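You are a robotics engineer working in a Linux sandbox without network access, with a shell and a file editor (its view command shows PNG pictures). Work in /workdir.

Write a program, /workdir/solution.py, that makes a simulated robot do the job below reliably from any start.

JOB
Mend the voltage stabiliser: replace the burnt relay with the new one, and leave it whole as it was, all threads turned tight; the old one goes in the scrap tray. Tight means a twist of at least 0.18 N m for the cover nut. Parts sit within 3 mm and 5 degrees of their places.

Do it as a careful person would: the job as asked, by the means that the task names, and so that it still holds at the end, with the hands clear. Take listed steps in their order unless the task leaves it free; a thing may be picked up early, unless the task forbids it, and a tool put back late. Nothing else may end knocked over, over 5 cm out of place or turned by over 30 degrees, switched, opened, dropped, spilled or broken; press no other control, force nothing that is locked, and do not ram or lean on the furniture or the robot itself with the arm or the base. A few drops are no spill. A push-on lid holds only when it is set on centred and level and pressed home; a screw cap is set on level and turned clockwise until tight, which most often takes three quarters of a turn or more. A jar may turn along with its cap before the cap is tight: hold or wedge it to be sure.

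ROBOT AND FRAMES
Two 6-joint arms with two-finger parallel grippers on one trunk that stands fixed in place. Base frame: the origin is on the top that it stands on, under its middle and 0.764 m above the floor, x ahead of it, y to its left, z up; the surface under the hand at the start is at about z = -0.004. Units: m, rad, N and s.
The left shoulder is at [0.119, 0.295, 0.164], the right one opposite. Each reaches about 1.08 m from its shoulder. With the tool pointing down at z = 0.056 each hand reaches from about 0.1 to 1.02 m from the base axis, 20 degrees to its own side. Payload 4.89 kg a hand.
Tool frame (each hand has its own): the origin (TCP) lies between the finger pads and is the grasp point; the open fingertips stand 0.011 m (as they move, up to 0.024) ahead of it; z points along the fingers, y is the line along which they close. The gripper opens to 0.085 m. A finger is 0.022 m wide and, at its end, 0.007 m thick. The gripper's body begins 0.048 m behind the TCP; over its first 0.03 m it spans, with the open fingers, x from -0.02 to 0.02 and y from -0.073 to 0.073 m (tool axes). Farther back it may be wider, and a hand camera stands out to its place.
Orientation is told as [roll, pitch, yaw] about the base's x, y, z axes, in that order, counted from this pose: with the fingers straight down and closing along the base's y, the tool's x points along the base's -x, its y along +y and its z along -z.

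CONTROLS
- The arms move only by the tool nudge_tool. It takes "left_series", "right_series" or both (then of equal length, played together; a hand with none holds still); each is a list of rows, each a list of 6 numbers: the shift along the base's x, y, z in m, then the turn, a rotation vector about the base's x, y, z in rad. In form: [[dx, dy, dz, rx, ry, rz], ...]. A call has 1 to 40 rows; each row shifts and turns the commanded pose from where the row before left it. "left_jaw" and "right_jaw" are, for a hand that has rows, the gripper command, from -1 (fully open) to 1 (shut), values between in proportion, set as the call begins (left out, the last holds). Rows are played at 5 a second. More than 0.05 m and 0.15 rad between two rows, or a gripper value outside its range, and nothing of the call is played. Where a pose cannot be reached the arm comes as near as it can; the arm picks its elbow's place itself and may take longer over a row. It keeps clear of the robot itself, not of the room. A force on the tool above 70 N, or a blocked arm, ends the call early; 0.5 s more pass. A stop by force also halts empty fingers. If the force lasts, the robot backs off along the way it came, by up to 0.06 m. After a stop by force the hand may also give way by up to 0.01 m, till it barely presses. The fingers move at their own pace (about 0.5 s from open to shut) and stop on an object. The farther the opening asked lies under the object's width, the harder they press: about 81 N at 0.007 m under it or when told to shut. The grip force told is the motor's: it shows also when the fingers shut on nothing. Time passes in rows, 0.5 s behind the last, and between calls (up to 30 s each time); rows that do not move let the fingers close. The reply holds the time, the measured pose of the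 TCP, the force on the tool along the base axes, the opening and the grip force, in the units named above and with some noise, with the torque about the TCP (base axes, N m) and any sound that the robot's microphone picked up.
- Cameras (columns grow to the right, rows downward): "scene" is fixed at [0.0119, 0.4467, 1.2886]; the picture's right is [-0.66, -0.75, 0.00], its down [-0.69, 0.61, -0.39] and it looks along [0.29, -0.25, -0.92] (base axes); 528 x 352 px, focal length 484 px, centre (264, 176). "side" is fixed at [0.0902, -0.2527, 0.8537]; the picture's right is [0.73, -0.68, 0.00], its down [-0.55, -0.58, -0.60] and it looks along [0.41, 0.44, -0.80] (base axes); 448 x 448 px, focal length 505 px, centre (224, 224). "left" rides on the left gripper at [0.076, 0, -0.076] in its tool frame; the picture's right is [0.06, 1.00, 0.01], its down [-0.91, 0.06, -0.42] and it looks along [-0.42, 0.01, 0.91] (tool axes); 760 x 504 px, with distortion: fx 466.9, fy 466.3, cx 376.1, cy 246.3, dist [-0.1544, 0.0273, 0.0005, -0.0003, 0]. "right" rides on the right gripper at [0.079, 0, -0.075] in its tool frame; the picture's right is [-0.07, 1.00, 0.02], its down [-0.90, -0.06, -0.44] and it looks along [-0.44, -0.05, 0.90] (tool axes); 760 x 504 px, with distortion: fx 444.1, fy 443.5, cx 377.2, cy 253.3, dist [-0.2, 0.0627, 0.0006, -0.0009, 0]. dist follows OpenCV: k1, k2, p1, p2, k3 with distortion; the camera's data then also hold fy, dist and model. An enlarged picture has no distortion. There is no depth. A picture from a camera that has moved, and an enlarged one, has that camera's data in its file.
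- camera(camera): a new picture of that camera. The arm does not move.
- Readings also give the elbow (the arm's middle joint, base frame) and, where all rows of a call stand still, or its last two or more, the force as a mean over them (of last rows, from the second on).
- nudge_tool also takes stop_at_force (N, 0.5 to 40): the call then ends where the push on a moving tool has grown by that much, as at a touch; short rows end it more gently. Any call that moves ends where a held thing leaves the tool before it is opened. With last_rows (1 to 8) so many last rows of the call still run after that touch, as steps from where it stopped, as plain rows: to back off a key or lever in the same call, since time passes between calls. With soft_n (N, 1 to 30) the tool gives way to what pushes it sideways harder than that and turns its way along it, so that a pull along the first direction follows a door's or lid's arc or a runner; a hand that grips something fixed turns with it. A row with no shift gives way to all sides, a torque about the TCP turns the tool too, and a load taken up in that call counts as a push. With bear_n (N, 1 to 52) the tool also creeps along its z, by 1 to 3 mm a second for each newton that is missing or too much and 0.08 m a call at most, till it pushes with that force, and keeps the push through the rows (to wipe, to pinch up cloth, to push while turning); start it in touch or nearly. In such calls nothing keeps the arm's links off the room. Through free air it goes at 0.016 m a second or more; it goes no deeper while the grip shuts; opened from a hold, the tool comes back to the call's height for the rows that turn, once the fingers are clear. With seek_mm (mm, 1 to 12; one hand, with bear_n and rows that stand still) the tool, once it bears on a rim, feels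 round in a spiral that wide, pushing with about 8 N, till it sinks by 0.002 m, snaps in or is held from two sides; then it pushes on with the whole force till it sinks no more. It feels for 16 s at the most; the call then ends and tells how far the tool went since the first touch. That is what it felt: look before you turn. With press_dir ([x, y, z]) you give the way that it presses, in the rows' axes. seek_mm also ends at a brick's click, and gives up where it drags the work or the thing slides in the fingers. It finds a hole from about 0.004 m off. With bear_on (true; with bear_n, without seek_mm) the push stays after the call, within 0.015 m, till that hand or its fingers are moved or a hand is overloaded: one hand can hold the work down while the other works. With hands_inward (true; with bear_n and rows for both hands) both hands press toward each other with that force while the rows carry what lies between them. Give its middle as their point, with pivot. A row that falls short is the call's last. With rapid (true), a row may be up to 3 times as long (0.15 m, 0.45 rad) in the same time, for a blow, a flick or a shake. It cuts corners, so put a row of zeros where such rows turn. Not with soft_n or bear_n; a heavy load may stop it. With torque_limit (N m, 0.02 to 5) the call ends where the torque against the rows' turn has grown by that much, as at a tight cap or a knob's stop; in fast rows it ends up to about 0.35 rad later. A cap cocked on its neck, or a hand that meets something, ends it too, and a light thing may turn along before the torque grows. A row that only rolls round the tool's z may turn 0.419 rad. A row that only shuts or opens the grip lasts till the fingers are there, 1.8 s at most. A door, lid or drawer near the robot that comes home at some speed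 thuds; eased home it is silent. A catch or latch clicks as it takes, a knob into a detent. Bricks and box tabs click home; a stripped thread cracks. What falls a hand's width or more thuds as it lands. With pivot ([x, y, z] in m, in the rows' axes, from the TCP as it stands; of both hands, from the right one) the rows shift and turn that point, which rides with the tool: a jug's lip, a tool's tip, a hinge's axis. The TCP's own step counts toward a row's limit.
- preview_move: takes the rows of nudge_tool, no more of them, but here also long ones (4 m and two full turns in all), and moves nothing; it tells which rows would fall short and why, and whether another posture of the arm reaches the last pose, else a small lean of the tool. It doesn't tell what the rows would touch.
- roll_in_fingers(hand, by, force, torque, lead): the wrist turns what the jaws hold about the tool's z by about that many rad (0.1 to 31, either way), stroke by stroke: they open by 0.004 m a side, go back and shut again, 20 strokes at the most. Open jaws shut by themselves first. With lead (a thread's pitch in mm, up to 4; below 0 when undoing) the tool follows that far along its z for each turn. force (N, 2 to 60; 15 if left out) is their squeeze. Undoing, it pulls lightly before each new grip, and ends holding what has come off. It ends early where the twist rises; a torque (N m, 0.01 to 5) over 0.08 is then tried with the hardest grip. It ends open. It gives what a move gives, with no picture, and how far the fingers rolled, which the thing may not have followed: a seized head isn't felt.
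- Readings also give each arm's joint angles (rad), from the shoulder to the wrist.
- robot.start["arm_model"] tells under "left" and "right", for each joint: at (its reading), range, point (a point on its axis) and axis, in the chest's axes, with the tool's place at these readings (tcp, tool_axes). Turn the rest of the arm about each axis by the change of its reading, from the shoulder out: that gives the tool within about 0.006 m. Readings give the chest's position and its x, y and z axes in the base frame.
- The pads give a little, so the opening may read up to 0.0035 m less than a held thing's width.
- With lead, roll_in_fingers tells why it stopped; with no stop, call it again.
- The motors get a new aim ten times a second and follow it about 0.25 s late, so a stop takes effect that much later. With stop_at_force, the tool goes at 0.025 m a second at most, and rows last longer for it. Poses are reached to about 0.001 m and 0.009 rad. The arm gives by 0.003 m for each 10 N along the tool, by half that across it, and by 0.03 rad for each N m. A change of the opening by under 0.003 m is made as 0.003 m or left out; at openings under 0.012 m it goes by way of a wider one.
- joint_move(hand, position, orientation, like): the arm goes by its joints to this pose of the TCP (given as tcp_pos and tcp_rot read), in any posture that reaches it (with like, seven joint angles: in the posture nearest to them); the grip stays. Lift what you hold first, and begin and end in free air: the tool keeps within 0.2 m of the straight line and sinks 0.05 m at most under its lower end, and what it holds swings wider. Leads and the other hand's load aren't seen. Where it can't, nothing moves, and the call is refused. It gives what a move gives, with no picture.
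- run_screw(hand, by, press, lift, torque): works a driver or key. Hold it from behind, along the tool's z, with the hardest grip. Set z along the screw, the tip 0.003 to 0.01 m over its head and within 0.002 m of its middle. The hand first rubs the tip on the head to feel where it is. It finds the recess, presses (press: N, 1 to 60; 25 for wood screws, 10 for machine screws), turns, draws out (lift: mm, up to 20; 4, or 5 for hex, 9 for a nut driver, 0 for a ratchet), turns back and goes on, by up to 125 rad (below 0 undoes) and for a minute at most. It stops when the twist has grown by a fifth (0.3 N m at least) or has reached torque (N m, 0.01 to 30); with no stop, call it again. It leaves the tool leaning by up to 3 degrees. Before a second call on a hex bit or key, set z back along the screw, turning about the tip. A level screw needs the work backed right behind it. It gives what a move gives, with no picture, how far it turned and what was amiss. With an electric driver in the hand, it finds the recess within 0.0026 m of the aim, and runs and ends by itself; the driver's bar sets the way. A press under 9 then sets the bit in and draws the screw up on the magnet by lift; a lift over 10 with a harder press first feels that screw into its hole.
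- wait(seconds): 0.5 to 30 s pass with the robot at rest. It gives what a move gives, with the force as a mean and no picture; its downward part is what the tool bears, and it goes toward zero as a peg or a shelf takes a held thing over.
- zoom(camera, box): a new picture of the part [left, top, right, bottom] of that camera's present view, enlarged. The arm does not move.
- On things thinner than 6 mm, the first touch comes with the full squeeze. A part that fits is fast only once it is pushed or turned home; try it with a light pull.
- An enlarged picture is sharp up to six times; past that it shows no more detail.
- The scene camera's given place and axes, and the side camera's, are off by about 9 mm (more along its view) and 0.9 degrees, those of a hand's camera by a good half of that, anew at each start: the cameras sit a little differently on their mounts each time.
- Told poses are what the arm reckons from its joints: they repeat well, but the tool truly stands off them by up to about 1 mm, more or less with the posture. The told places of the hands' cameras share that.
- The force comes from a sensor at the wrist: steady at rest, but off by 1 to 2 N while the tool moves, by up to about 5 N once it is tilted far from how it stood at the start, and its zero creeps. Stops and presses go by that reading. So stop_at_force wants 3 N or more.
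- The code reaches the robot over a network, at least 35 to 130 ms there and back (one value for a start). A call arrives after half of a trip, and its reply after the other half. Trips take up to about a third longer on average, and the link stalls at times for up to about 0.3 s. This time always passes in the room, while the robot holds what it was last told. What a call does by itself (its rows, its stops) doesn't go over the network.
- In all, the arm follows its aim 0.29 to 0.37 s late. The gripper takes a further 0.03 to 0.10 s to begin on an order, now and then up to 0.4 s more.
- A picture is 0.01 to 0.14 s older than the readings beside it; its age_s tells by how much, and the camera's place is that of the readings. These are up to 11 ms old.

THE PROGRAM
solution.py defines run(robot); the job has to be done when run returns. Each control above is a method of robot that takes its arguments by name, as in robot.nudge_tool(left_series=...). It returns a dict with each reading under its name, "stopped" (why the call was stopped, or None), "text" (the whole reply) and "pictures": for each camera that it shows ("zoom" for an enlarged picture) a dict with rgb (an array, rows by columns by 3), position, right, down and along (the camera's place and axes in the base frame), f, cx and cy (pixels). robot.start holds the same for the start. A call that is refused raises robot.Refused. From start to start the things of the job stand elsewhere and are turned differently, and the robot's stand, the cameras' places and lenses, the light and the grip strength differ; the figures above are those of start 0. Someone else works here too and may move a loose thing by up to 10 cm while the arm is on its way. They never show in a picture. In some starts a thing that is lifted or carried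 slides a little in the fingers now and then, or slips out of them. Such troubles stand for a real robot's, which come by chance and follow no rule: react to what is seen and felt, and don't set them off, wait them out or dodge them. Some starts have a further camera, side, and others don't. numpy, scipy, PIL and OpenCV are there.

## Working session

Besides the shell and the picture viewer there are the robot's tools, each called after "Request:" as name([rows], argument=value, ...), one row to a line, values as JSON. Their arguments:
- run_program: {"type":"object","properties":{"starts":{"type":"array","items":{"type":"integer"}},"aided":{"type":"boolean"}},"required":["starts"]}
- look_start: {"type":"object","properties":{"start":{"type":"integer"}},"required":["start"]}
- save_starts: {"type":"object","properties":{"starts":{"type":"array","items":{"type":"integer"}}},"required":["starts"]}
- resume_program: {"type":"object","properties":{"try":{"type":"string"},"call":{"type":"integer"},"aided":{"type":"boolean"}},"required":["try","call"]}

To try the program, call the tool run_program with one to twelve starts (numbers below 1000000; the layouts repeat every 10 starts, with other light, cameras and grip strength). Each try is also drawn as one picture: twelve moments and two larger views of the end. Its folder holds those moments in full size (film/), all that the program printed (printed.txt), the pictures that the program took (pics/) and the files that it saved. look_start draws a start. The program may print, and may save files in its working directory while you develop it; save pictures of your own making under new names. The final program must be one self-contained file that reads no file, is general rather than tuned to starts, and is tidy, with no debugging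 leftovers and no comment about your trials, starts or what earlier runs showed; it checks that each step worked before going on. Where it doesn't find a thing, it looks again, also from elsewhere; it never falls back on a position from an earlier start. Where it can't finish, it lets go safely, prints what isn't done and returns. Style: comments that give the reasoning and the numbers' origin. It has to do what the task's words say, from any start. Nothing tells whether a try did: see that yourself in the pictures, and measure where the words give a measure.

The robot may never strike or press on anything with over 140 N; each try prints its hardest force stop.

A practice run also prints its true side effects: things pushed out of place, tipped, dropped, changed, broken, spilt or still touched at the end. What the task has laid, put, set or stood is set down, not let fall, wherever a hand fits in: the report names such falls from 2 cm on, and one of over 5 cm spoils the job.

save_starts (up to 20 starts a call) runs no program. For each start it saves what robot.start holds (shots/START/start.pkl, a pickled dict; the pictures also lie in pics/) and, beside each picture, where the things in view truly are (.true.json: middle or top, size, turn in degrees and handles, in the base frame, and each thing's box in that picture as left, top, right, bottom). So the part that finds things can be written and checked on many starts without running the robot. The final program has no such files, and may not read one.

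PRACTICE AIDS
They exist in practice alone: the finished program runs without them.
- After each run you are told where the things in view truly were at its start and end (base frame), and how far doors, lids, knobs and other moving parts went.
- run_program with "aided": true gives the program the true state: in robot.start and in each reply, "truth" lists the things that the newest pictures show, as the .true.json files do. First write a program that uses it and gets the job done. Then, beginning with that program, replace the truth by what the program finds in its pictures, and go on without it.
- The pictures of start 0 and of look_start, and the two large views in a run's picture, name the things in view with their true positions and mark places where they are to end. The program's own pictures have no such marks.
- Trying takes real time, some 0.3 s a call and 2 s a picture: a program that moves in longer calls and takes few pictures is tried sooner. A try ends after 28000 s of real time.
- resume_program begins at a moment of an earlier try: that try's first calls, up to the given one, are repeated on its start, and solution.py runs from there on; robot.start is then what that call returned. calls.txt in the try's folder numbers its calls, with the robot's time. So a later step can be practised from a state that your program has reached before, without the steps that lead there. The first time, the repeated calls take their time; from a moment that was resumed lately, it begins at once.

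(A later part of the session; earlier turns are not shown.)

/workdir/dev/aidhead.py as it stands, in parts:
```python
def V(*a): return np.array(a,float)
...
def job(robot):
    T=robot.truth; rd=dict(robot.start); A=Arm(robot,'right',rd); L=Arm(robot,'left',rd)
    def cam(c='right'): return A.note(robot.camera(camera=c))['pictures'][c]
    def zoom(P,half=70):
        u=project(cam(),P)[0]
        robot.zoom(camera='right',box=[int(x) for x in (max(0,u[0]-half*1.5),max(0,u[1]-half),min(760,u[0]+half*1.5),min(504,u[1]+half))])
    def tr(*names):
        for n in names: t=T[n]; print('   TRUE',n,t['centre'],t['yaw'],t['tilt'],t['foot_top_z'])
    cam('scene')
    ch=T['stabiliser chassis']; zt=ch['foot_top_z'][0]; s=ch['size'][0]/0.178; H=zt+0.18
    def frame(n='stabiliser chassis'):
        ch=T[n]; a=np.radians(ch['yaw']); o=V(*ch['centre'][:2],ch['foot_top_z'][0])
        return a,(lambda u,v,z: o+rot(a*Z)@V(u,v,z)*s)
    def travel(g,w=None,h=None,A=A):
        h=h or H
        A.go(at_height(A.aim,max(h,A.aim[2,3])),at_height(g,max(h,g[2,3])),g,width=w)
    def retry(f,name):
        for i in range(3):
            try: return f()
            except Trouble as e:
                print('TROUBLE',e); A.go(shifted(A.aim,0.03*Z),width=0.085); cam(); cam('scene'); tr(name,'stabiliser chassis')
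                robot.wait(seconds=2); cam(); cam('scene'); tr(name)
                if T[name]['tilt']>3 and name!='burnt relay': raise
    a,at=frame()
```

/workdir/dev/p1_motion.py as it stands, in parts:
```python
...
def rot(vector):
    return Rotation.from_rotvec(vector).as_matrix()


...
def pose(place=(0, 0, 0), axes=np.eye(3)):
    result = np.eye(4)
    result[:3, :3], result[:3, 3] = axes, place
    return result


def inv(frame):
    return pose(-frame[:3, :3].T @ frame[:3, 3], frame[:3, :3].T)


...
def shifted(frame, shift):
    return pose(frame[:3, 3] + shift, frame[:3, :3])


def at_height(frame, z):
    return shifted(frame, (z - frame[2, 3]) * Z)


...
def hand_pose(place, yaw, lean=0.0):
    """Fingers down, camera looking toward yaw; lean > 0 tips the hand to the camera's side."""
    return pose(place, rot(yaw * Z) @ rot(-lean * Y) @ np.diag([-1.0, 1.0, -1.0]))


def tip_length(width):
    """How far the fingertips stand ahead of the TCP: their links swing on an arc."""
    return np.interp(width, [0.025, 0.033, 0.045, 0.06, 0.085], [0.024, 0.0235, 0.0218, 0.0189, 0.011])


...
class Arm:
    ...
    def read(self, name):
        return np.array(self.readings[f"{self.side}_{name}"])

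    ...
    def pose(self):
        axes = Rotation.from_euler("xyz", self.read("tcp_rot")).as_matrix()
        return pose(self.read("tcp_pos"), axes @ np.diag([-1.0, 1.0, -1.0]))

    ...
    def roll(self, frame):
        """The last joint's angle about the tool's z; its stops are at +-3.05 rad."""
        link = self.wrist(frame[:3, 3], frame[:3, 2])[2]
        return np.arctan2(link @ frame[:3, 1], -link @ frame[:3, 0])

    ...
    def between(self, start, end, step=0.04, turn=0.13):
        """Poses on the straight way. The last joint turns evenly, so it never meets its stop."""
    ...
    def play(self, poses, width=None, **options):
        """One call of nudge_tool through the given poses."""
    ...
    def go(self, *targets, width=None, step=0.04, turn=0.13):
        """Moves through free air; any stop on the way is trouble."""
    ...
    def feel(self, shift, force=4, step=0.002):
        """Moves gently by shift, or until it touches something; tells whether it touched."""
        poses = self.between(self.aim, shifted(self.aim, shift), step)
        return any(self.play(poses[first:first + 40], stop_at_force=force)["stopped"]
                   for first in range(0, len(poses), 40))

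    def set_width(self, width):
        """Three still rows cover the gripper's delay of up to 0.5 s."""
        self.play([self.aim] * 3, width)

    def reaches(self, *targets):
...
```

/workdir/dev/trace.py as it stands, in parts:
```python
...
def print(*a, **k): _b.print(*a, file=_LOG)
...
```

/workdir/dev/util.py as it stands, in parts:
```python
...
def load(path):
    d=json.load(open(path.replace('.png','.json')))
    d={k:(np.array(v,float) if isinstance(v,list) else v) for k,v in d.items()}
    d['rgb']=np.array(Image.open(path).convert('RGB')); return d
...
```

```bash
cd /workdir && tail -5 runs/012_start3/printed.txt; sed -e 's/nudge //' runs/012_start3/trace.txt | cut -c1-380
```

```text
#2 t328 r [0.3892, 0.2092, 0.1071] [-0.002, 0.002, 0.171] F [0.5, -0.7, 0.0] T [0.09, 0.08, 0.01] w 0.0355 0.1 {'right_jaw': 0.153} 
#3 t329 r [0.3891, 0.2091, 0.127] [-0.002, 0.002, 0.171] F [0.5, 0.2, 0.0] T [-0.02, 0.07, -0.02] w 0.0355 0.1  
#4 t330 r [0.3892, 0.2092, 0.1269] [-0.002, 0.002, 0.171] F [0.4, -0.2, 0.0] T [0.04, 0.06, -0.01] w 0.0355 0.0  
#5 t331 r [0.3892, 0.2091, 0.1269] [-0.002, 0.002, 0.171] F [0.6, -0.1, 0.1] T [0.01, 0.09, -0.01] w 0.0355 0.1  
#6 t332 r [0.3899, 0.2102, 0.1268] [-0.003, 0.002, 0.171] F [0.5, -0.1, 0.1] T [0.02, 0.08, -0.01] w 0.0355 0.1  
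#7 t333 r [0.3899, 0.2101, 0.1269] [-0.002, 0.002, 0.171] F [0.3, -0.4, 0.0] T [0.04, 0.05, -0.02] w 0.0355 0.0  
#8 t334 r [0.3899, 0.2101, 0.1269] [-0.002, 0.002, 0.171] F [0.5, -0.4, 0.0] T [0.05, 0.06, -0.01] w 0.0355 0.1  
#9 t335 r [0.3906, 0.2095, 0.1268] [-0.002, 0.002, 0.171] F [0.5, -0.5, 0.1] T [0.08, 0.08, -0.01] w 0.0355 0.0  
#10 t336 r [0.3906, 0.2095, 0.1268] [-0.002, 0.002, 0.171] F [0.3, -0.6, 0.0] T [0.09, 0.05, 0.0] w 0.0355 0.0  
#11 t337 r [0.3906, 0.2095, 0.1268] [-0.002, 0.002, 0.171] F [0.4, -0.5, 0.0] T [0.06, 0.07, -0.02] w 0.0355 0.2  
#12 t338 r [0.3906, 0.2095, 0.1268] [-0.002, 0.002, 0.171] F [0.4, -0.2, 0.0] T [0.02, 0.06, -0.01] w 0.0355 0.0  
#13 t340 r [0.3906, 0.2095, 0.1268] [-0.002, 0.002, 0.171] F [0.4, -0.5, 0.0] T [0.06, 0.07, -0.01] w 0.0355 0.1  
#14 t341 r [0.3915, 0.2091, 0.1268] [-0.002, 0.002, 0.171] F [0.2, -0.8, -0.1] T [0.13, 0.04, -0.01] w 0.0355 0.1  
#15 t342 r [0.3915, 0.2091, 0.1268] [-0.002, 0.002, 0.171] F [0.2, -0.7, 0.0] T [0.1, 0.03, 0.0] w 0.0355 0.1  
#16 t343 r [0.3915, 0.2091, 0.1268] [-0.002, 0.002, 0.171] F [0.2, -0.7, -0.1] T [0.11, 0.04, 0.0] w 0.0355 0.1  
#17 t344 r [0.3915, 0.2091, 0.1268] [-0.002, 0.002, 0.171] F [0.4, -0.8, -0.2] T [0.11, 0.05, 0.0] w 0.0355 0.1  
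#18 t345 r [0.3906, 0.2096, 0.1269] [-0.002, 0.002, 0.171] F [0.3, -0.8, 0.0] T [0.11, 0.05, 0.0] w 0.0355 0.1  
#19 t346 r [0.3906, 0.2096, 0.1269] [-0.002, 0.002, 0.171] F [0.1, -0.6, -0.1] T [0.09, 0.03, -0.01] w 0.0355 0.0  
#20 t347 r [0.3906, 0.2096, 0.1269] [-0.002, 0.002, 0.171] F [0.2, -0.7, 0.2] T [0.08, 0.04, -0.01] w 0.0355 0.1  
#21 t348 r [0.3906, 0.2096, 0.1269] [-0.002, 0.002, 0.171] F [0.4, -0.8, 0.0] T [0.11, 0.06, 0.0] w 0.0355 0.0  
#22 t349 r [0.3906, 0.2096, 0.1269] [-0.002, 0.002, 0.171] F [0.3, -0.9, -0.1] T [0.11, 0.05, 0.0] w 0.0355 0.0  
#23 t350 r [0.3906, 0.2096, 0.1269] [-0.002, 0.002, 0.171] F [0.4, -0.9, 0.2] T [0.11, 0.07, 0.01] w 0.0355 0.0  
#24 t352 r [0.3898, 0.2099, 0.127] [-0.002, 0.002, 0.171] F [0.4, -0.8, 0.2] T [0.1, 0.08, -0.01] w 0.0355 0.1  
#25 t353 r [0.3898, 0.2099, 0.127] [-0.002, 0.002, 0.171] F [0.3, -0.7, 0.2] T [0.08, 0.06, 0.0] w 0.0355 0.0  
#26 t354 r [0.3898, 0.2099, 0.127] [-0.002, 0.002, 0.171] F [0.3, -0.6, 0.1] T [0.07, 0.05, 0.0] w 0.0355 0.0  
#27 t355 r [0.3898, 0.2099, 0.127] [-0.002, 0.002, 0.171] F [0.4, -0.6, 0.2] T [0.07, 0.07, 0.0] w 0.0355 0.1  
RES [[0.1, 0.0], [0.1, -0.1], [0.8, 1.0], [0.8, 0.9], [0.8, 0.9], [1.5, 0.3], [1.5, 0.3], [1.5, 0.3], [1.5, 0.3], [1.5, 0.3], [2.4, -0.1], [2.4, -0.1], [2.4, -0.1], [2.4, -0.1], [1.5, 0.4], [1.5, 0.4], [1.5, 0.4], [1.5, 0.4], [1.5, 0.4], [1.5, 0.4], [0.7, 0.7], [0.7, 0.7], [0.7, 0.7], [0.7, 0.7]]
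#28 t356 r [0.3898, 0.2099, 0.127] [-0.002, 0.002, 0.171] F [0.3, -0.5, 0.4] T [0.05, 0.06, 0.0] w 0.0355 0.2  
#29 t357 r [0.3898, 0.2099, 0.127] [-0.002, 0.002, 0.171] F [0.3, -0.5, 0.2] T [0.07, 0.06, -0.01] w 0.0355 0.1  
#30 t358 r [0.3898, 0.2099, 0.127] [-0.002, 0.002, 0.171] F [0.5, -0.5, 0.3] T [0.07, 0.08, -0.01] w 0.0355 0.0  
#31 t359 r [0.3885, 0.2106, 0.1267] [-0.003, 0.002, 0.171] F [0.5, -0.7, 0.4] T [0.08, 0.08, -0.01] w 0.0355 0.1  
#32 t360 r [0.3886, 0.2105, 0.1267] [-0.002, 0.002, 0.171] F [0.4, -0.4, 0.3] T [0.07, 0.07, 0.0] w 0.0355 0.2  
#33 t361 r [0.3886, 0.2105, 0.1268] [-0.002, 0.002, 0.171] F [0.3, -0.6, 0.3] T [0.09, 0.06, 0.01] w 0.0355 0.0  
#34 t362 r [0.3892, 0.2113, 0.1267] [-0.003, 0.002, 0.171] F [0.0, -0.7, 0.2] T [0.09, 0.0, 0.01] w 0.0355 0.0  
#35 t363 r [0.3892, 0.2113, 0.1268] [-0.002, 0.002, 0.171] F [0.0, -0.7, 0.4] T [0.1, 0.01, 0.01] w 0.0355 0.1  
#36 t364 r [0.3892, 0.2113, 0.1268] [-0.002, 0.002, 0.171] F [0.2, -0.6, 0.3] T [0.09, 0.04, 0.01] w 0.0355 0.2  
#37 t366 r [0.3892, 0.2113, 0.1268] [-0.002, 0.002, 0.171] F [0.1, -0.6, 0.4] T [0.09, 0.03, 0.01] w 0.0355 0.0  
#38 t367 r [0.3892, 0.2113, 0.1268] [-0.002, 0.002, 0.171] F [0.1, -0.5, 0.2] T [0.06, 0.03, 0.01] w 0.0355 0.1  
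#39 t368 r [0.3892, 0.2113, 0.1268] [-0.002, 0.002, 0.171] F [0.1, -0.6, 0.3] T [0.09, 0.02, 0.02] w 0.0355 0.0  
#40 t369 r [0.3892, 0.2113, 0.1268] [-0.002, 0.002, 0.171] F [0.3, -0.6, 0.2] T [0.08, 0.05, 0.01] w 0.0355 0.1  
#41 t370 r [0.3892, 0.2113, 0.1268] [-0.002, 0.002, 0.171] F [0.2, -0.6, 0.4] T [0.08, 0.04, 0.0] w 0.0355 0.1  
#42 t371 r [0.3892, 0.2113, 0.1268] [-0.002, 0.002, 0.171] F [0.1, -0.9, 0.3] T [0.12, 0.03, 0.01] w 0.0355 0.1  
#43 t372 r [0.3892, 0.2113, 0.1268] [-0.002, 0.002, 0.171] F [0.1, -0.6, 0.1] T [0.08, 0.03, 0.01] w 0.0355 0.1  
#44 t373 r [0.3892, 0.2113, 0.1268] [-0.002, 0.002, 0.171] F [0.3, -0.5, 0.2] T [0.08, 0.05, 0.01] w 0.0355 0.0  
#45 t374 r [0.3892, 0.2113, 0.1268] [-0.002, 0.002, 0.171] F [0.1, -0.5, 0.3] T [0.07, 0.04, 0.01] w 0.0355 0.1  
#46 t375 r [0.3892, 0.2113, 0.1268] [-0.002, 0.002, 0.171] F [0.1, -0.7, 0.2] T [0.11, 0.03, 0.01] w 0.0355 0.0  
#47 t376 r [0.389, 0.2103, 0.1267] [-0.002, 0.002, 0.171] F [0.4, -0.4, 0.3] T [0.04, 0.08, 0.02] w 0.0355 0.0  
#48 t378 r [0.389, 0.2103, 0.1267] [-0.002, 0.002, 0.171] F [0.5, -0.2, 0.4] T [0.03, 0.08, 0.01] w 0.0355 0.0  
#49 t379 r [0.389, 0.2103, 0.1267] [-0.002, 0.002, 0.171] F [0.6, -0.3, 0.2] T [0.04, 0.09, 0.0] w 0.0355 0.1  
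#50 t380 r [0.389, 0.2103, 0.1267] [-0.002, 0.002, 0.171] F [0.5, -0.3, 0.2] T [0.03, 0.09, 0.01] w 0.0355 0.1  
#51 t381 r [0.3894, 0.2093, 0.1272] [-0.002, 0.002, 0.171] F [0.5, -0.3, 0.3] T [0.05, 0.08, 0.0] w 0.0355 0.1  
RES [[0.7, 0.7], [0.7, 0.7], [0.7, 0.7], [-0.6, 1.4], [-0.5, 1.3], [-0.5, 1.3], [0.1, 2.1], [0.1, 2.1], [0.1, 2.1], [0.1, 2.1], [0.1, 2.1], [0.1, 2.1], [0.1, 2.1], [0.1, 2.1], [0.1, 2.1], [0.1, 2.1], [0.1, 2.1], [0.1, 2.1], [0.1, 2.1], [-0.1, 1.1], [-0.1, 1.1], [-0.1, 1.1], [-0.1, 1.1], [0.3, 0.1]]
#52 t382 r [0.3893, 0.2094, 0.1067] [-0.003, 0.002, 0.171] F [0.7, -0.7, 0.9] T [0.11, 0.11, 0.0] w 0.0355 0.0  
#53 t384 r [0.3895, 0.2096, 0.1068] [0.005, -0.009, -2.482] F [-0.3, -0.8, -0.1] T [0.12, -0.04, 0.02] w 0.0355 0.1 {'right_jaw': 0.176} 
#54 t389 r [0.3893, 0.21, 0.1061] [0.0, -0.004, -2.006] F [-0.6, 2.9, 2.3] T [0.04, 0.09, 0.02] w 0.024 17.1 {'torque_limit': 0.12, 'right_jaw': 0.471} 
   TRUE cover nut [0.389, 0.21, 0.088] 113.0 0 [0.08, 0.096]
   TRUE stabiliser cover [0.35, 0.203, 0.051] -80.0 0 [0.003, 0.099]
#56 t393 r [0.3895, 0.2098, 0.1058] [0.006, -0.002, -2.484] F [0.4, -0.6, 0.0] T [0.08, 0.07, 0.01] w 0.0352 0.1 {'right_jaw': 0.176} 
#57 t398 r [0.3893, 0.2099, 0.1047] [-0.002, -0.009, -2.002] F [0.0, -1.0, 2.5] T [0.06, 0.06, 0.02] w 0.0235 6.7 {'torque_limit': 0.12, 'right_jaw': 0.471} 
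   TRUE cover nut [0.389, 0.209, 0.087] 141.0 0 [0.079, 0.095]
   TRUE stabiliser cover [0.35, 0.203, 0.051] -80.0 0 [0.003, 0.099]
#59 t402 r [0.3895, 0.2098, 0.104] [0.002, -0.007, -2.482] F [0.5, -0.4, 0.8] T [0.05, 0.06, 0.02] w 0.0355 0.1 {'right_jaw': 0.176} 
#60 t407 r [0.3892, 0.2099, 0.1031] [0.0, -0.007, -2.004] F [-0.3, -0.5, 0.7] T [0.09, 0.05, 0.02] w 0.0235 4.4 {'torque_limit': 0.12, 'right_jaw': 0.471} 
   TRUE cover nut [0.389, 0.209, 0.086] 170.0 0 [0.078, 0.094]
   TRUE stabiliser cover [0.35, 0.203, 0.051] -80.0 0 [0.003, 0.099]
#62 t411 r [0.3892, 0.2098, 0.103] [0.002, -0.005, -2.48] F [0.5, -1.0, 0.1] T [0.14, 0.09, 0.01] w 0.0352 0.1 {'right_jaw': 0.176} 
#63 t415 r [0.3889, 0.2095, 0.1018] [0.002, -0.009, -2.007] F [-0.4, -0.9, 2.7] T [0.1, 0.09, 0.01] w 0.0235 4.5 {'torque_limit': 0.12, 'right_jaw': 0.471} 
   TRUE cover nut [0.389, 0.209, 0.085] -160.0 0 [0.077, 0.093]
   TRUE stabiliser cover [0.35, 0.203, 0.051] -80.0 0 [0.003, 0.099]
#65 t419 r [0.3892, 0.2096, 0.1012] [0.004, -0.005, -2.482] F [0.3, -0.1, -0.3] T [0.03, 0.06, 0.0] w 0.0352 0.0 {'right_jaw': 0.176} 
#66 t424 r [0.3889, 0.2097, 0.1] [0.004, -0.007, -2.002] F [0.3, -0.7, 2.7] T [0.1, 0.15, 0.01] w 0.0235 4.9 {'torque_limit': 0.12, 'right_jaw': 0.471} 
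   TRUE cover nut [0.389, 0.209, 0.084] -131.0 0 [0.076, 0.092]
   TRUE stabiliser cover [0.35, 0.203, 0.051] -80.0 0 [0.003, 0.099]
#68 t428 r [0.3888, 0.2092, 0.0995] [0.003, -0.007, -2.478] F [0.6, -0.9, 0.1] T [0.13, 0.09, 0.0] w 0.0352 0.1 {'right_jaw': 0.176} 
#69 t433 r [0.3889, 0.2091, 0.0987] [-0.002, -0.007, -2.002] F [0.4, -0.7, -0.2] T [0.08, 0.11, 0.0] w 0.024 5.2 {'torque_limit': 0.12, 'right_jaw': 0.471} 
   TRUE cover nut [0.389, 0.209, 0.084] -102.0 0 [0.076, 0.092]
   TRUE stabiliser cover [0.35, 0.202, 0.051] -80.0 0 [0.003, 0.099]
#71 t438 r [0.3893, 0.2098, 0.0981] [0.009, -0.003, -2.484] F [0.2, -0.7, -0.1] T [0.11, 0.04, 0.01] w 0.0352 0.3 {'right_jaw': 0.176} 
#72 t440 r [0.3894, 0.2089, 0.0988] [0.005, 0.002, 2.304] F [0.4, -0.1, 1.3] T [0.08, -0.08, 0.04] w 0.024 47.6 {'torque_limit': 0.12, 'right_jaw': 0.471} stopped in row 9 (right hand): the torque grew by the amount asked; the commanded pose is now the measured one
   TRUE cover nut [0.389, 0.209, 0.083] 174.0 0 [0.075, 0.091]
   TRUE stabiliser cover [0.349, 0.203, 0.051] -79.0 0 [0.003, 0.099]
#74 t442 r [0.3892, 0.2088, 0.0983] [0.005, 0.002, 1.943] F [0.2, -0.3, 0.2] T [0.04, 0.05, 0.0] w 0.0355 0.0 {'right_jaw': 0.176} 
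#75 t443 r [0.3892, 0.2087, 0.0983] [0.005, 0.002, 1.946] F [0.3, -0.2, 0.0] T [0.02, 0.06, 0.0] w 0.0355 0.1  
#76 t444 r [0.3893, 0.2088, 0.0988] [0.005, 0.002, 1.946] F [0.3, 0.0, 0.3] T [0.02, 0.04, 0.0] w 0.0245 49.8 {'right_jaw': 1.0} 
#77 t446 r [0.3892, 0.2088, 0.0988] [0.005, 0.001, 1.89] F [0.5, -0.3, 0.3] T [0.04, 0.11, 0.01] w 0.0245 50.2  
#78 t447 r [0.3892, 0.2088, 0.0988] [0.005, 0.002, 1.846] F [0.5, -1.0, -0.1] T [0.14, 0.1, 0.0] w 0.0245 49.5  
#79 t449 r [0.3892, 0.2087, 0.0988] [0.005, 0.002, 1.794] F [0.2, -0.5, 0.1] T [0.08, 0.07, 0.01] w 0.0245 49.8  
#80 t450 r [0.3892, 0.2087, 0.0988] [0.005, 0.002, 1.74] F [0.5, -0.6, 0.0] T [0.09, 0.09, 0.0] w 0.0245 49.8  
#81 t452 r [0.3891, 0.2087, 0.0988] [0.005, 0.002, 1.696] F [0.3, -0.8, 0.2] T [0.1, 0.06, 0.01] w 0.0245 50.0  
#82 t453 r [0.3891, 0.2087, 0.0988] [0.005, 0.001, 1.641] F [-0.1, -0.4, 0.4] T [0.04, 0.01, 0.03] w 0.0245 50.1  
#83 t455 r [0.3891, 0.2087, 0.0987] [0.005, 0.002, 1.595] F [0.0, -1.0, 0.1] T [0.14, 0.03, 0.01] w 0.0245 49.5  
#84 t456 r [0.3891, 0.2087, 0.0987] [0.005, 0.002, 1.543] F [0.0, -0.4, -0.1] T [0.06, 0.03, 0.02] w 0.0245 49.0  
#85 t458 r [0.389, 0.2087, 0.0987] [0.005, 0.002, 1.494] F [0.3, -0.6, 0.0] T [0.07, 0.08, 0.01] w 0.0245 49.7  
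#86 t459 r [0.389, 0.2087, 0.0987] [0.005, 0.002, 1.447] F [-0.2, -0.8, -0.3] T [0.11, 0.02, 0.02] w 0.0245 49.7  
#87 t461 r [0.389, 0.2087, 0.0987] [0.005, 0.002, 1.393] F [0.2, -0.4, -0.4] T [0.05, 0.07, 0.0] w 0.0245 50.1  
#88 t462 r [0.389, 0.2087, 0.0987] [0.005, 0.001, 1.344] F [0.3, -0.4, -0.1] T [0.07, 0.07, 0.02] w 0.0245 49.4  
   TRUE cover nut [0.389, 0.209, 0.083] 139.0 0 [0.075, 0.091]
   TRUE stabiliser cover [0.349, 0.203, 0.051] -80.0 0 [0.003, 0.099]
#90 t464 r [0.389, 0.2087, 0.0986] [0.005, 0.002, 1.897] F [0.6, -0.4, 0.0] T [0.06, 0.1, 0.01] w 0.0348 0.1 {'right_jaw': 0.176} 
#91 t465 r [0.389, 0.2087, 0.0986] [0.005, 0.002, 1.894] F [0.7, -0.5, 0.0] T [0.07, 0.11, 0.0] w 0.0348 0.1  
#92 t467 r [0.3891, 0.2087, 0.0988] [0.004, 0.002, 1.894] F [1.5, -0.8, 0.3] T [0.11, 0.1, 0.0] w 0.0245 50.2 {'right_jaw': 1.0} 
#93 t468 r [0.3892, 0.2087, 0.0988] [0.004, 0.002, 1.896] F [-2.6, -6.1, 21.3] T [-0.04, 0.24, -0.01] w 0.0245 49.1  
#94 t470 r [0.3892, 0.2087, 0.0988] [0.003, 0.0, 1.852] F [-3.4, -6.1, 21.3] T [-0.08, 0.14, 0.03] w 0.0245 49.7  
#95 t471 r [0.3891, 0.2087, 0.0988] [0.004, 0.0, 1.798] F [-2.7, -6.7, 21.4] T [0.01, 0.25, 0.02] w 0.0245 49.0  
#96 t473 r [0.3891, 0.2087, 0.0988] [0.004, 0.0, 1.752] F [-3.0, -6.3, 21.4] T [-0.06, 0.21, 0.03] w 0.0245 49.6  
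#97 t474 r [0.3891, 0.2087, 0.0988] [0.004, 0.0, 1.7] F [-2.8, -6.4, 21.4] T [-0.07, 0.24, 0.03] w 0.0245 49.8  
#98 t476 r [0.3891, 0.2087, 0.0988] [0.004, 0.0, 1.648] F [-3.5, -6.2, 21.8] T [-0.1, 0.14, 0.01] w 0.0245 49.7  
#99 t477 r [0.389, 0.2087, 0.0988] [0.002, -0.002, 1.604] F [-3.5, -6.5, 21.6] T [-0.08, 0.17, 0.04] w 0.0245 50.0  
#100 t479 r [0.389, 0.2087, 0.0987] [0.002, -0.002, 1.55] F [-3.5, -6.1, 21.2] T [-0.15, 0.16, 0.03] w 0.0245 49.8  
#101 t480 r [0.389, 0.2087, 0.0987] [0.003, -0.002, 1.499] F [-3.0, -6.5, 21.2] T [-0.06, 0.23, 0.02] w 0.0245 49.7  
#102 t482 r [0.389, 0.2087, 0.0987] [0.004, 0.0, 1.448] F [-3.5, -7.4, 21.4] T [0.17, 0.13, 0.01] w 0.0245 49.5  
#103 t483 r [0.389, 0.2087, 0.0987] [0.003, 0.0, 1.401] F [-3.3, -6.6, 21.1] T [-0.07, 0.19, 0.03] w 0.0245 50.1  
#104 t485 r [0.3889, 0.2087, 0.0987] [0.003, 0.0, 1.351] F [-3.0, -6.7, 21.1] T [-0.05, 0.24, 0.02] w 0.0245 49.6  
#105 t486 r [0.3889, 0.2087, 0.0987] [0.003, -0.002, 1.299] F [-3.5, -6.6, 21.5] T [-0.09, 0.17, 0.03] w 0.0245 50.4  
#106 t488 r [0.3889, 0.2088, 0.0987] [0.002, 0.0, 1.251] F [-3.7, -6.6, 21.4] T [-0.07, 0.13, 0.02] w 0.0245 49.6  
#107 t489 r [0.3889, 0.2088, 0.0987] [0.002, 0.002, 1.199] F [-3.9, -5.8, 22.1] T [-0.1, 0.1, 0.01] w 0.0245 49.6  
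   TRUE cover nut [0.389, 0.209, 0.083] 100.0 0 [0.075, 0.091]
   TRUE stabiliser cover [0.349, 0.203, 0.051] -80.0 0 [0.003, 0.099]
```

```bash
cd /workdir && awk '$2>463 && $2<466' runs/012_start3/calls.txt
cat > dev/exp5.py <<'E'
    def spin(to,w,pre,dz=0,rate=0.41,**kw):
        r0=A.roll(A.aim); n=int(np.ceil(abs(to-r0)/rate)); p=A.aim
        return A.play([A.aim]*pre+[shifted(p,dz*Z*(i+1)/n)@pose(axes=rot(Z*(to-r0)*(i+1)/n)) for i in range(n)],w,**kw)
    A.go(shifted(A.aim,0.003*Z)); spin(-2.9,0.035,1); A.set_width(0)
    out=[]; tq=0
    for k in range(70):
        A.play([A.aim@pose(axes=rot(Z*(0.2 if k<16 else 0.05)))]*4); tq=A.read('wrist_torque')[2]; out.append((round(A.roll(A.pose),3),float(tq)))
        if sum(t>0.1 for _,t in out)>=7 or tq>0.45 or A.roll(A.pose)>2.9: break
    print('RES',[(float(a),b) for a,b in out]); cam(); tr('cover nut','stabiliser cover')
    r=robot.wait(seconds=1); print('RES',r['right_wrist_torque']); r=robot.wait(seconds=2); print('RES',r['right_wrist_torque'])
    spin(-1,0.035,3); A.set_width(0); A.play([shifted(A.aim,-0.004*Z),shifted(A.aim,-0.008*Z)]+[shifted(A.aim,-0.010*Z)]*3); out=[]
    for k in range(14):
        r=A.play([A.aim@pose(axes=rot(Z*0.02))]*4); tq=A.read('wrist_torque')[2]; out.append((round(A.roll(A.pose),3),float(tq),float(A.read('force')[2]),float(A.pose[2,3])))
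    print('RES',[(float(a),*b) for a,*b in out]); cam(); tr('cover nut','stabiliser cover')
E
cat dev/p1_motion.py dev/trace.py dev/aidhead.py dev/exp5.py > solution.py
```

```text
258 463.9 s nudge_tool
259 465.2 s nudge_tool
```

Request:
resume_program(try="012_start3", call=259, aided=true)

```text
start 3: the program ran to its end; ended at 593 s after 85 calls; force stops 0; side effects: st nut is still touched; picture: runs/013_start3/film.png
truly, at the start (base frame, m): stabiliser chassis middle [0.35, 0.203, 0.041], turned -79.0 degrees; stabiliser cover middle [0.35, 0.203, 0.051], turned -79.0 degrees; new relay middle [0.297, -0.048, 0.01], turned -88.0 degrees; cover nut middle [0.389, 0.21, 0.083], turned -79.0 degrees; scrap top [0.208, 0.375, 0.001], turned -76.0 degrees; scrap tray middle [0.208, 0.375, 0.012], turned -76.0 degrees; white lamp wire middle [0.64, 0.889, 0.207]
truly, at the end (base frame, m): stabiliser chassis middle [0.361, 0.238, 0.041], turned -135.0 degrees; stabiliser cover middle [0.361, 0.239, 0.051], turned -135.0 degrees; cover nut middle [0.389, 0.21, 0.083], turned -176.0 degrees; burnt relay middle [0.206, 0.375, 0.022], turned 163.0 degrees; scrap top [0.208, 0.375, 0.001], turned -76.0 degrees; stabiliser leaflet middle [0.651, 0.175, 0.129], turned -87.0 degrees; scrap tray middle [0.208, 0.375, 0.012], turned -76.0 degrees; white lamp wire middle [0.64, 0.889, 0.207]
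```

```bash
cd /workdir && tail -5 runs/013_start3/printed.txt; grep -E "RES|TRUE|heard|TROUBLE" runs/013_start3/trace.txt | cut -c1-1200
```

```text
RES [(-2.701, -0.03), (-2.506, 0.0), (-2.306, -0.01), (-2.102, 0.01), (-1.906, -0.02), (-1.705, 0.0), (-1.506, 0.01), (-1.301, -0.01), (-1.102, 0.0), (-0.9, -0.03), (-0.702, 0.0), (-0.499, 0.0), (-0.303, -0.02), (-0.105, 0.0), (0.098, 0.0), (0.298, 0.0), (0.344, 0.02), (0.391, 0.01), (0.446, -0.02), (0.499, -0.03), (0.543, 0.0), (0.6, -0.03), (0.643, 0.0), (0.697, -0.01), (0.745, 0.0), (0.796, 0.01), (0.845, -0.02), (0.892, -0.02), (0.941, -0.01), (0.995, 0.0), (1.042, 0.07), (1.094, 0.02), (1.144, 0.02), (1.191, 0.16), (1.245, 0.15), (1.292, 0.09), (1.344, 0.07), (1.391, 0.12), (1.441, 0.1), (1.492, 0.06), (1.538, -0.04), (1.59, 0.06), (1.64, -0.01), (1.689, 0.08), (1.741, 0.14), (1.792, 0.03), (1.837, 0.08), (1.891, 0.05), (1.943, 0.02), (1.992, 0.16), (2.041, 0.08), (2.09, 0.08), (2.142, 0.07), (2.186, 0.05), (2.237, 0.12), (2.29, -0.02), (2.34, 0.07), (2.392, 0.04), (2.438, 0.02), (2.489, 0.15)]
   TRUE cover nut [0.39, 0.21, 0.083] -165.0 0 [0.075, 0.091]
   TRUE stabiliser cover [0.361, 0.239, 0.051] -134.0 0 [0.003, 0.099]
RES [0.07, -0.25, 0.09]
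RES [0.1, 0.49, 0.03]
RES [(-0.988, 0.14, 21.1, 0.1016), (-0.969, 0.16, 21.4, 0.1015), (-0.947, 0.15, 20.0, 0.1015), (-0.928, 0.19, 20.7, 0.1014), (-0.909, 0.26, 22.1, 0.1014), (-0.89, 0.22, 20.3, 0.1013), (-0.871, 0.21, 20.1, 0.1013), (-0.847, 0.26, 20.8, 0.1012), (-0.828, 0.28, 22.6, 0.1012), (-0.807, 0.31, 22.5, 0.1011), (-0.788, 0.23, 22.0, 0.101), (-0.769, 0.22, 21.0, 0.101), (-0.744, 0.25, 19.3, 0.101), (-0.726, 0.22, 18.4, 0.1009)]
   TRUE cover nut [0.389, 0.21, 0.083] -176.0 0 [0.075, 0.091]
   TRUE stabiliser cover [0.361, 0.239, 0.051] -135.0 0 [0.003, 0.099]
```

```bash
cd /workdir && cat > dev/exp5.py <<'E'
    def spin(to,w,pre,dz=0,rate=0.41,**kw):
        r0=A.roll(A.aim); n=int(np.ceil(abs(to-r0)/rate)); p=A.aim
        return A.play([A.aim]*pre+[shifted(p,dz*Z*(i+1)/n)@pose(axes=rot(Z*(to-r0)*(i+1)/n)) for i in range(n)],w,**kw)
    A.go(shifted(A.aim,0.003*Z)); spin(-2.9,0.035,1); spin(0.6,0,3); spin(-1.3,0.035,3); A.set_width(0); cam(); tr('cover nut','stabiliser cover')
    gp=hand_pose(at(-0.068,-0.02,0.080),a,np.radians(32)); gp=shifted(gp,-gp[:3,2]*tip_length(0.0)-gp[:3,0]*0.011); t=gp[:3,2]
    print('RES',L.reaches(shifted(gp,-t*0.1),gp))
    L.go(shifted(gp,-t*0.1+0.03*Z),width=0); L.go(shifted(gp,0.008*Z),step=0.015); L.feel(-0.02*Z,5)
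    give=-(0.00015*Z+0.00015*t[2]*t); L.play(L.between(L.aim,shifted(L.aim,28*give),0.002)+[shifted(L.aim,28*give)]*2); print('RES',L.read('force'))
    for rep in range(3):
        out=[]; tq=0
        for k in range(30):
            r=A.play([A.aim@pose(axes=rot(Z*0.05))]); tq=A.read('wrist_torque')[2]; out.append(float(tq))
        print('RES',out); cam(); tr('cover nut','stabiliser cover')
        spin(-1.3,0.035,3); A.set_width(0)
E
cat dev/p1_motion.py dev/trace.py dev/aidhead.py dev/exp5.py > solution.py
```

```text
(no output)
```

Request:
resume_program(try="012_start3", call=259, aided=true)

```text
start 3: the program ran to its end; ended at 577 s after 111 calls; force stops 0; side effects: st cover is still touched; st nut is still touched; picture: runs/014_start3/film.png
truly, at the start (base frame, m): stabiliser chassis middle [0.35, 0.203, 0.041], turned -79.0 degrees; stabiliser cover middle [0.35, 0.203, 0.051], turned -79.0 degrees; new relay middle [0.297, -0.048, 0.01], turned -88.0 degrees; cover nut middle [0.389, 0.21, 0.083], turned -79.0 degrees; scrap top [0.208, 0.375, 0.001], turned -76.0 degrees; scrap tray middle [0.208, 0.375, 0.012], turned -76.0 degrees; white lamp wire middle [0.64, 0.889, 0.207]
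truly, at the end (base frame, m): stabiliser chassis middle [0.35, 0.201, 0.041], turned -82.0 degrees; stabiliser cover middle [0.35, 0.202, 0.051], turned -82.0 degrees; cover nut middle [0.389, 0.207, 0.083], turned 145.0 degrees; burnt relay middle [0.206, 0.375, 0.022], turned 163.0 degrees; scrap tray middle [0.208, 0.375, 0.012], turned -76.0 degrees; stabiliser leaflet middle [0.651, 0.175, 0.129], turned -87.0 degrees
```

```bash
cd /workdir && tail -5 runs/014_start3/printed.txt; grep -E "RES|TRUE|heard|TROUBLE|stopped" runs/014_start3/trace.txt | cut -c1-400
```

```text
   TRUE cover nut [0.389, 0.209, 0.083] -61.0 0 [0.075, 0.091]
   TRUE stabiliser cover [0.349, 0.203, 0.051] -80.0 0 [0.003, 0.099]
RES True
#11 t483 nudge l [0.3193, 0.2679, 0.1008] [-0.002, -0.555, -1.393] F [-0.4, 0.2, -0.1] T [-0.04, -0.13, 0.02] w 0.0 39.6 {'stop_at_force': 5} stopped in row 6 (left hand): TOUCH
RES [-2.9  2.4 21. ]
RES [0.02, 0.03, 0.03, 0.02, 0.02, -0.02, 0.06, 0.07, 0.03, 0.02, 0.11, 0.14, 0.12, 0.1, 0.18, 0.22, 0.1, 0.22, 0.26, 0.17, 0.14, 0.23, 0.17, 0.37, 0.4, 0.38, 0.42, 0.25, 0.4, 0.32]
   TRUE cover nut [0.389, 0.208, 0.083] -144.0 0 [0.075, 0.091]
   TRUE stabiliser cover [0.351, 0.202, 0.051] -80.0 0 [0.003, 0.099]
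RES [0.38, 0.37, 0.41, 0.49, 0.44, 0.44, 0.36, 0.3, 0.35, 0.45, 0.52, 0.53, 0.39, 0.58, 0.54, 0.4, 0.62, 0.55, 0.4, 0.6, 0.48, 0.7, 0.52, 0.5, 0.52, 0.52, 0.51, 0.44, 0.5, 0.43]
   TRUE cover nut [0.387, 0.206, 0.083] 165.0 0 [0.075, 0.091]
   TRUE stabiliser cover [0.348, 0.2, 0.051] -82.0 0 [0.003, 0.099]
RES [0.39, 0.42, 0.58, 0.58, 0.62, 0.67, 0.56, 0.57, 0.54, 0.46, 0.51, 0.45, 0.38, 0.39, 0.34, 0.44, 0.58, 0.45, 0.47, 0.77, 0.69, 0.56, 0.46, 0.49, 0.52, 0.4, 0.35, 0.37, 0.37, 0.47]
   TRUE cover nut [0.387, 0.205, 0.083] 143.0 0 [0.075, 0.091]
   TRUE stabiliser cover [0.348, 0.2, 0.051] -84.0 0 [0.003, 0.099]
```

```bash
cd /workdir && python3 -c "
import cv2,scipy,numpy,sys; print(cv2.__version__,scipy.__version__,numpy.__version__,sys.version); print(cv2.SIFT_create)"
cat runs/008_start3/pics/003_right.json | tr -d '\n ' | cut -c1-700; echo; cat runs/010_start3/pics/124_zoom.json | tr -d '\n ' | cut -c1-500; echo; ls runs/006_start*/log.pkl; for s in 0 1 2 3 4 5 7 8 9; do ls runs/008_start$s/pics/*right.png | wc -l; done | tr '\n' ' '
python3 - <<'E'
import json,glob,numpy as np
for s in range(20):
    T={}
    for f in glob.glob(f'shots/{s}/pics/*.true.json'):
        d=json.load(open(f)); d=d if isinstance(d,list) else d.get('things',d)
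        for t in d: T.setdefault(t['name'],t)
    g=lambda n,k:T.get(n,{}).get(k)
    print(s,*[g(n,'size') and [int(round(x*1000)) for x in g(n,'size')] for n in ('stabiliser chassis','stabiliser cover','cover nut','new relay','scrap tray','stabiliser leaflet')], g('cover nut','yaw') and g('stabiliser cover','yaw') and (g('cover nut','yaw')-g('stabiliser cover','yaw'))%360)
E
```

```text
4.12.0 1.16.1 2.3.5 3.13.15 (main, Aug  5 2026, 12:25:43) [GCC 15.3.0]
<built-in function SIFT_create>
{"position":[0.3585,-0.3592,0.4163],"right":[-0.9978,0.0577,0.0308],"down":[0.0655,0.8842,0.4626],"along":[-0.0005,0.4636,-0.886],"f":412.5,"cx":381.8,"cy":249.9,"fy":413.9,"dist":[-0.1481,0.0284,0.0001,0.0002,0],"model":"radial","age_s":0.037}

{"position":[0.2622,0.1564,0.1989],"right":[-0.1371,0.99,0.0315],"down":[0.8806,0.1073,0.4615],"along":[0.4535,0.091,-0.8866],"f":1456.5,"cx":507.6,"cy":335.4,"age_s":0.043}

10 10 10 23 23 23 27 54 10 0 [178, 133, 92] [172, 128, 99] [25, 25, 16] [27, 33, 44] [128, 106, 28] [420, 193, 265] 0.0
1 [177, 132, 91] [171, 127, 98] [25, 25, 16] [27, 33, 43] [121, 115, 28] [420, 193, 265] 334.0
2 [182, 136, 94] [176, 130, 101] [26, 26, 17] [28, 34, 44] [132, 115, 29] [420, 193, 265] 0.0
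3 [174, 130, 90] [168, 124, 96] [25, 25, 16] [26, 32, 42] [139, 104, 31] None 0.0
4 [183, 137, 95] [177, 131, 101] [26, 26, 17] [28, 34, 45] [129, 114, 32] [420, 193, 265] 0.0
5 [174, 130, 90] [168, 125, 96] [25, 25, 16] [26, 32, 43] [133, 117, 28] [420, 193, 265] 277.0
6 [173, 130, 89] [167, 124, 96] [24, 24, 16] [26, 32, 42] [121, 118, 29] [420, 193, 265] 0.0
7 [172, 129, 89] [166, 123, 95] [24, 24, 16] [26, 32, 42] [128, 107, 30] [420, 193, 265] 105.0
8 [175, 131, 90] [169, 125, 97] [25, 25, 16] [27, 32, 43] [129, 107, 30] [420, 193, 265] 175.0
9 [182, 137, 94] [176, 131, 101] [26, 26, 17] [28, 34, 45] [134, 104, 29] [420, 193, 265] 168.0
10 [178, 133, 92] [172, 128, 99] [25, 25, 16] [27, 33, 44] [128, 106, 28] [420, 193, 265] 0.0
11 [177, 132, 91] [171, 127, 98] [25, 25, 16] [27, 33, 43] [121, 115, 28] [420, 193, 265] 334.0
12 [182, 136, 94] [176, 130, 101] [26, 26, 17] [28, 34, 44] [132, 115, 29] [420, 193, 265] 0.0
13 [174, 130, 90] [168, 124, 96] [25, 25, 16] [26, 32, 42] [139, 104, 31] None 0.0
14 [183, 137, 95] [177, 131, 101] [26, 26, 17] [28, 34, 45] [129, 114, 32] [420, 193, 265] 0.0
15 [174, 130, 90] [168, 125, 96] [25, 25, 16] [26, 32, 43] [133, 117, 28] [420, 193, 265] 277.0
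16 [173, 130, 89] [167, 124, 96] [24, 24, 16] [26, 32, 42] [121, 118, 29] [420, 193, 265] 0.0
17 [172, 129, 89] [166, 123, 95] [24, 24, 16] [26, 32, 42] [128, 107, 30] [420, 193, 265] 105.0
18 [175, 131, 90] [169, 125, 97] [25, 25, 16] [27, 32, 43] [129, 107, 30] [420, 193, 265] 175.0
19 [182, 137, 94] [176, 131, 101] [26, 26, 17] [28, 34, 45] [134, 104, 29] [420, 193, 265] 168.0ls: cannot access 'runs/006_start*/log.pkl': No such file or directory
```

```bash
cd /workdir && cat > dev/exp6.py <<'E'
    pic=robot.start['pictures']['right']; mount=inv(A.pose)@pose(pic['position'],np.column_stack([pic['right'],pic['down'],pic['along']]))
    def looking(P,yaw,d,lean=0):
        g=hand_pose((0,0,0),yaw,lean); c=g@mount
        return shifted(g,P-c[:3,3]-d*(c[:3,2]-0.12*c[:3,1]))
    A.go(at_height(A.aim,0.38)); L.go(at_height(L.aim,0.36),hand_pose((0.45,0.58,0.36),0)); cam('left')
    for y in np.linspace(0.2,-0.34,7):
        A.go(hand_pose((0.42,y,0.38),np.pi/2)); cam()
    cam('scene')
    P=V(0.30,-0.25,zt)
    for yaw,d,lean in ((np.pi/2,0.26,-0.3),(3.0,0.2,0.1),(1.9,0.18,0.15),(0.4,0.18,-0.35),(-0.5,0.22,0.1),(-1.5,0.19,-0.1)):
        A.go(looking(P,yaw,d,lean)); cam()
    A.go(hand_pose(P+0.06*Z,0),width=0); A.go(hand_pose(P+0.034*Z,0)); A.feel(-0.02*Z); print('RES',A.pose[2,3]-zt); A.go(at_height(A.aim,0.2),width=0.085)
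    rel=V(*T['new relay']['centre'])
    for yaw in (0.3,2.0):
        A.go(looking(rel,yaw,0.25)); cam()
    for yaw in (a+np.pi,a+np.pi/2,a):
        A.go(looking(at(0,0,0.08),yaw,0.24)); cam()
E
sed -e "s/^    cam('scene')$//" dev/aidhead.py > dev/aidhead0.py; cat dev/p1_motion.py dev/trace.py dev/aidhead0.py dev/exp6.py > solution.py
```

```text
(no output)
```

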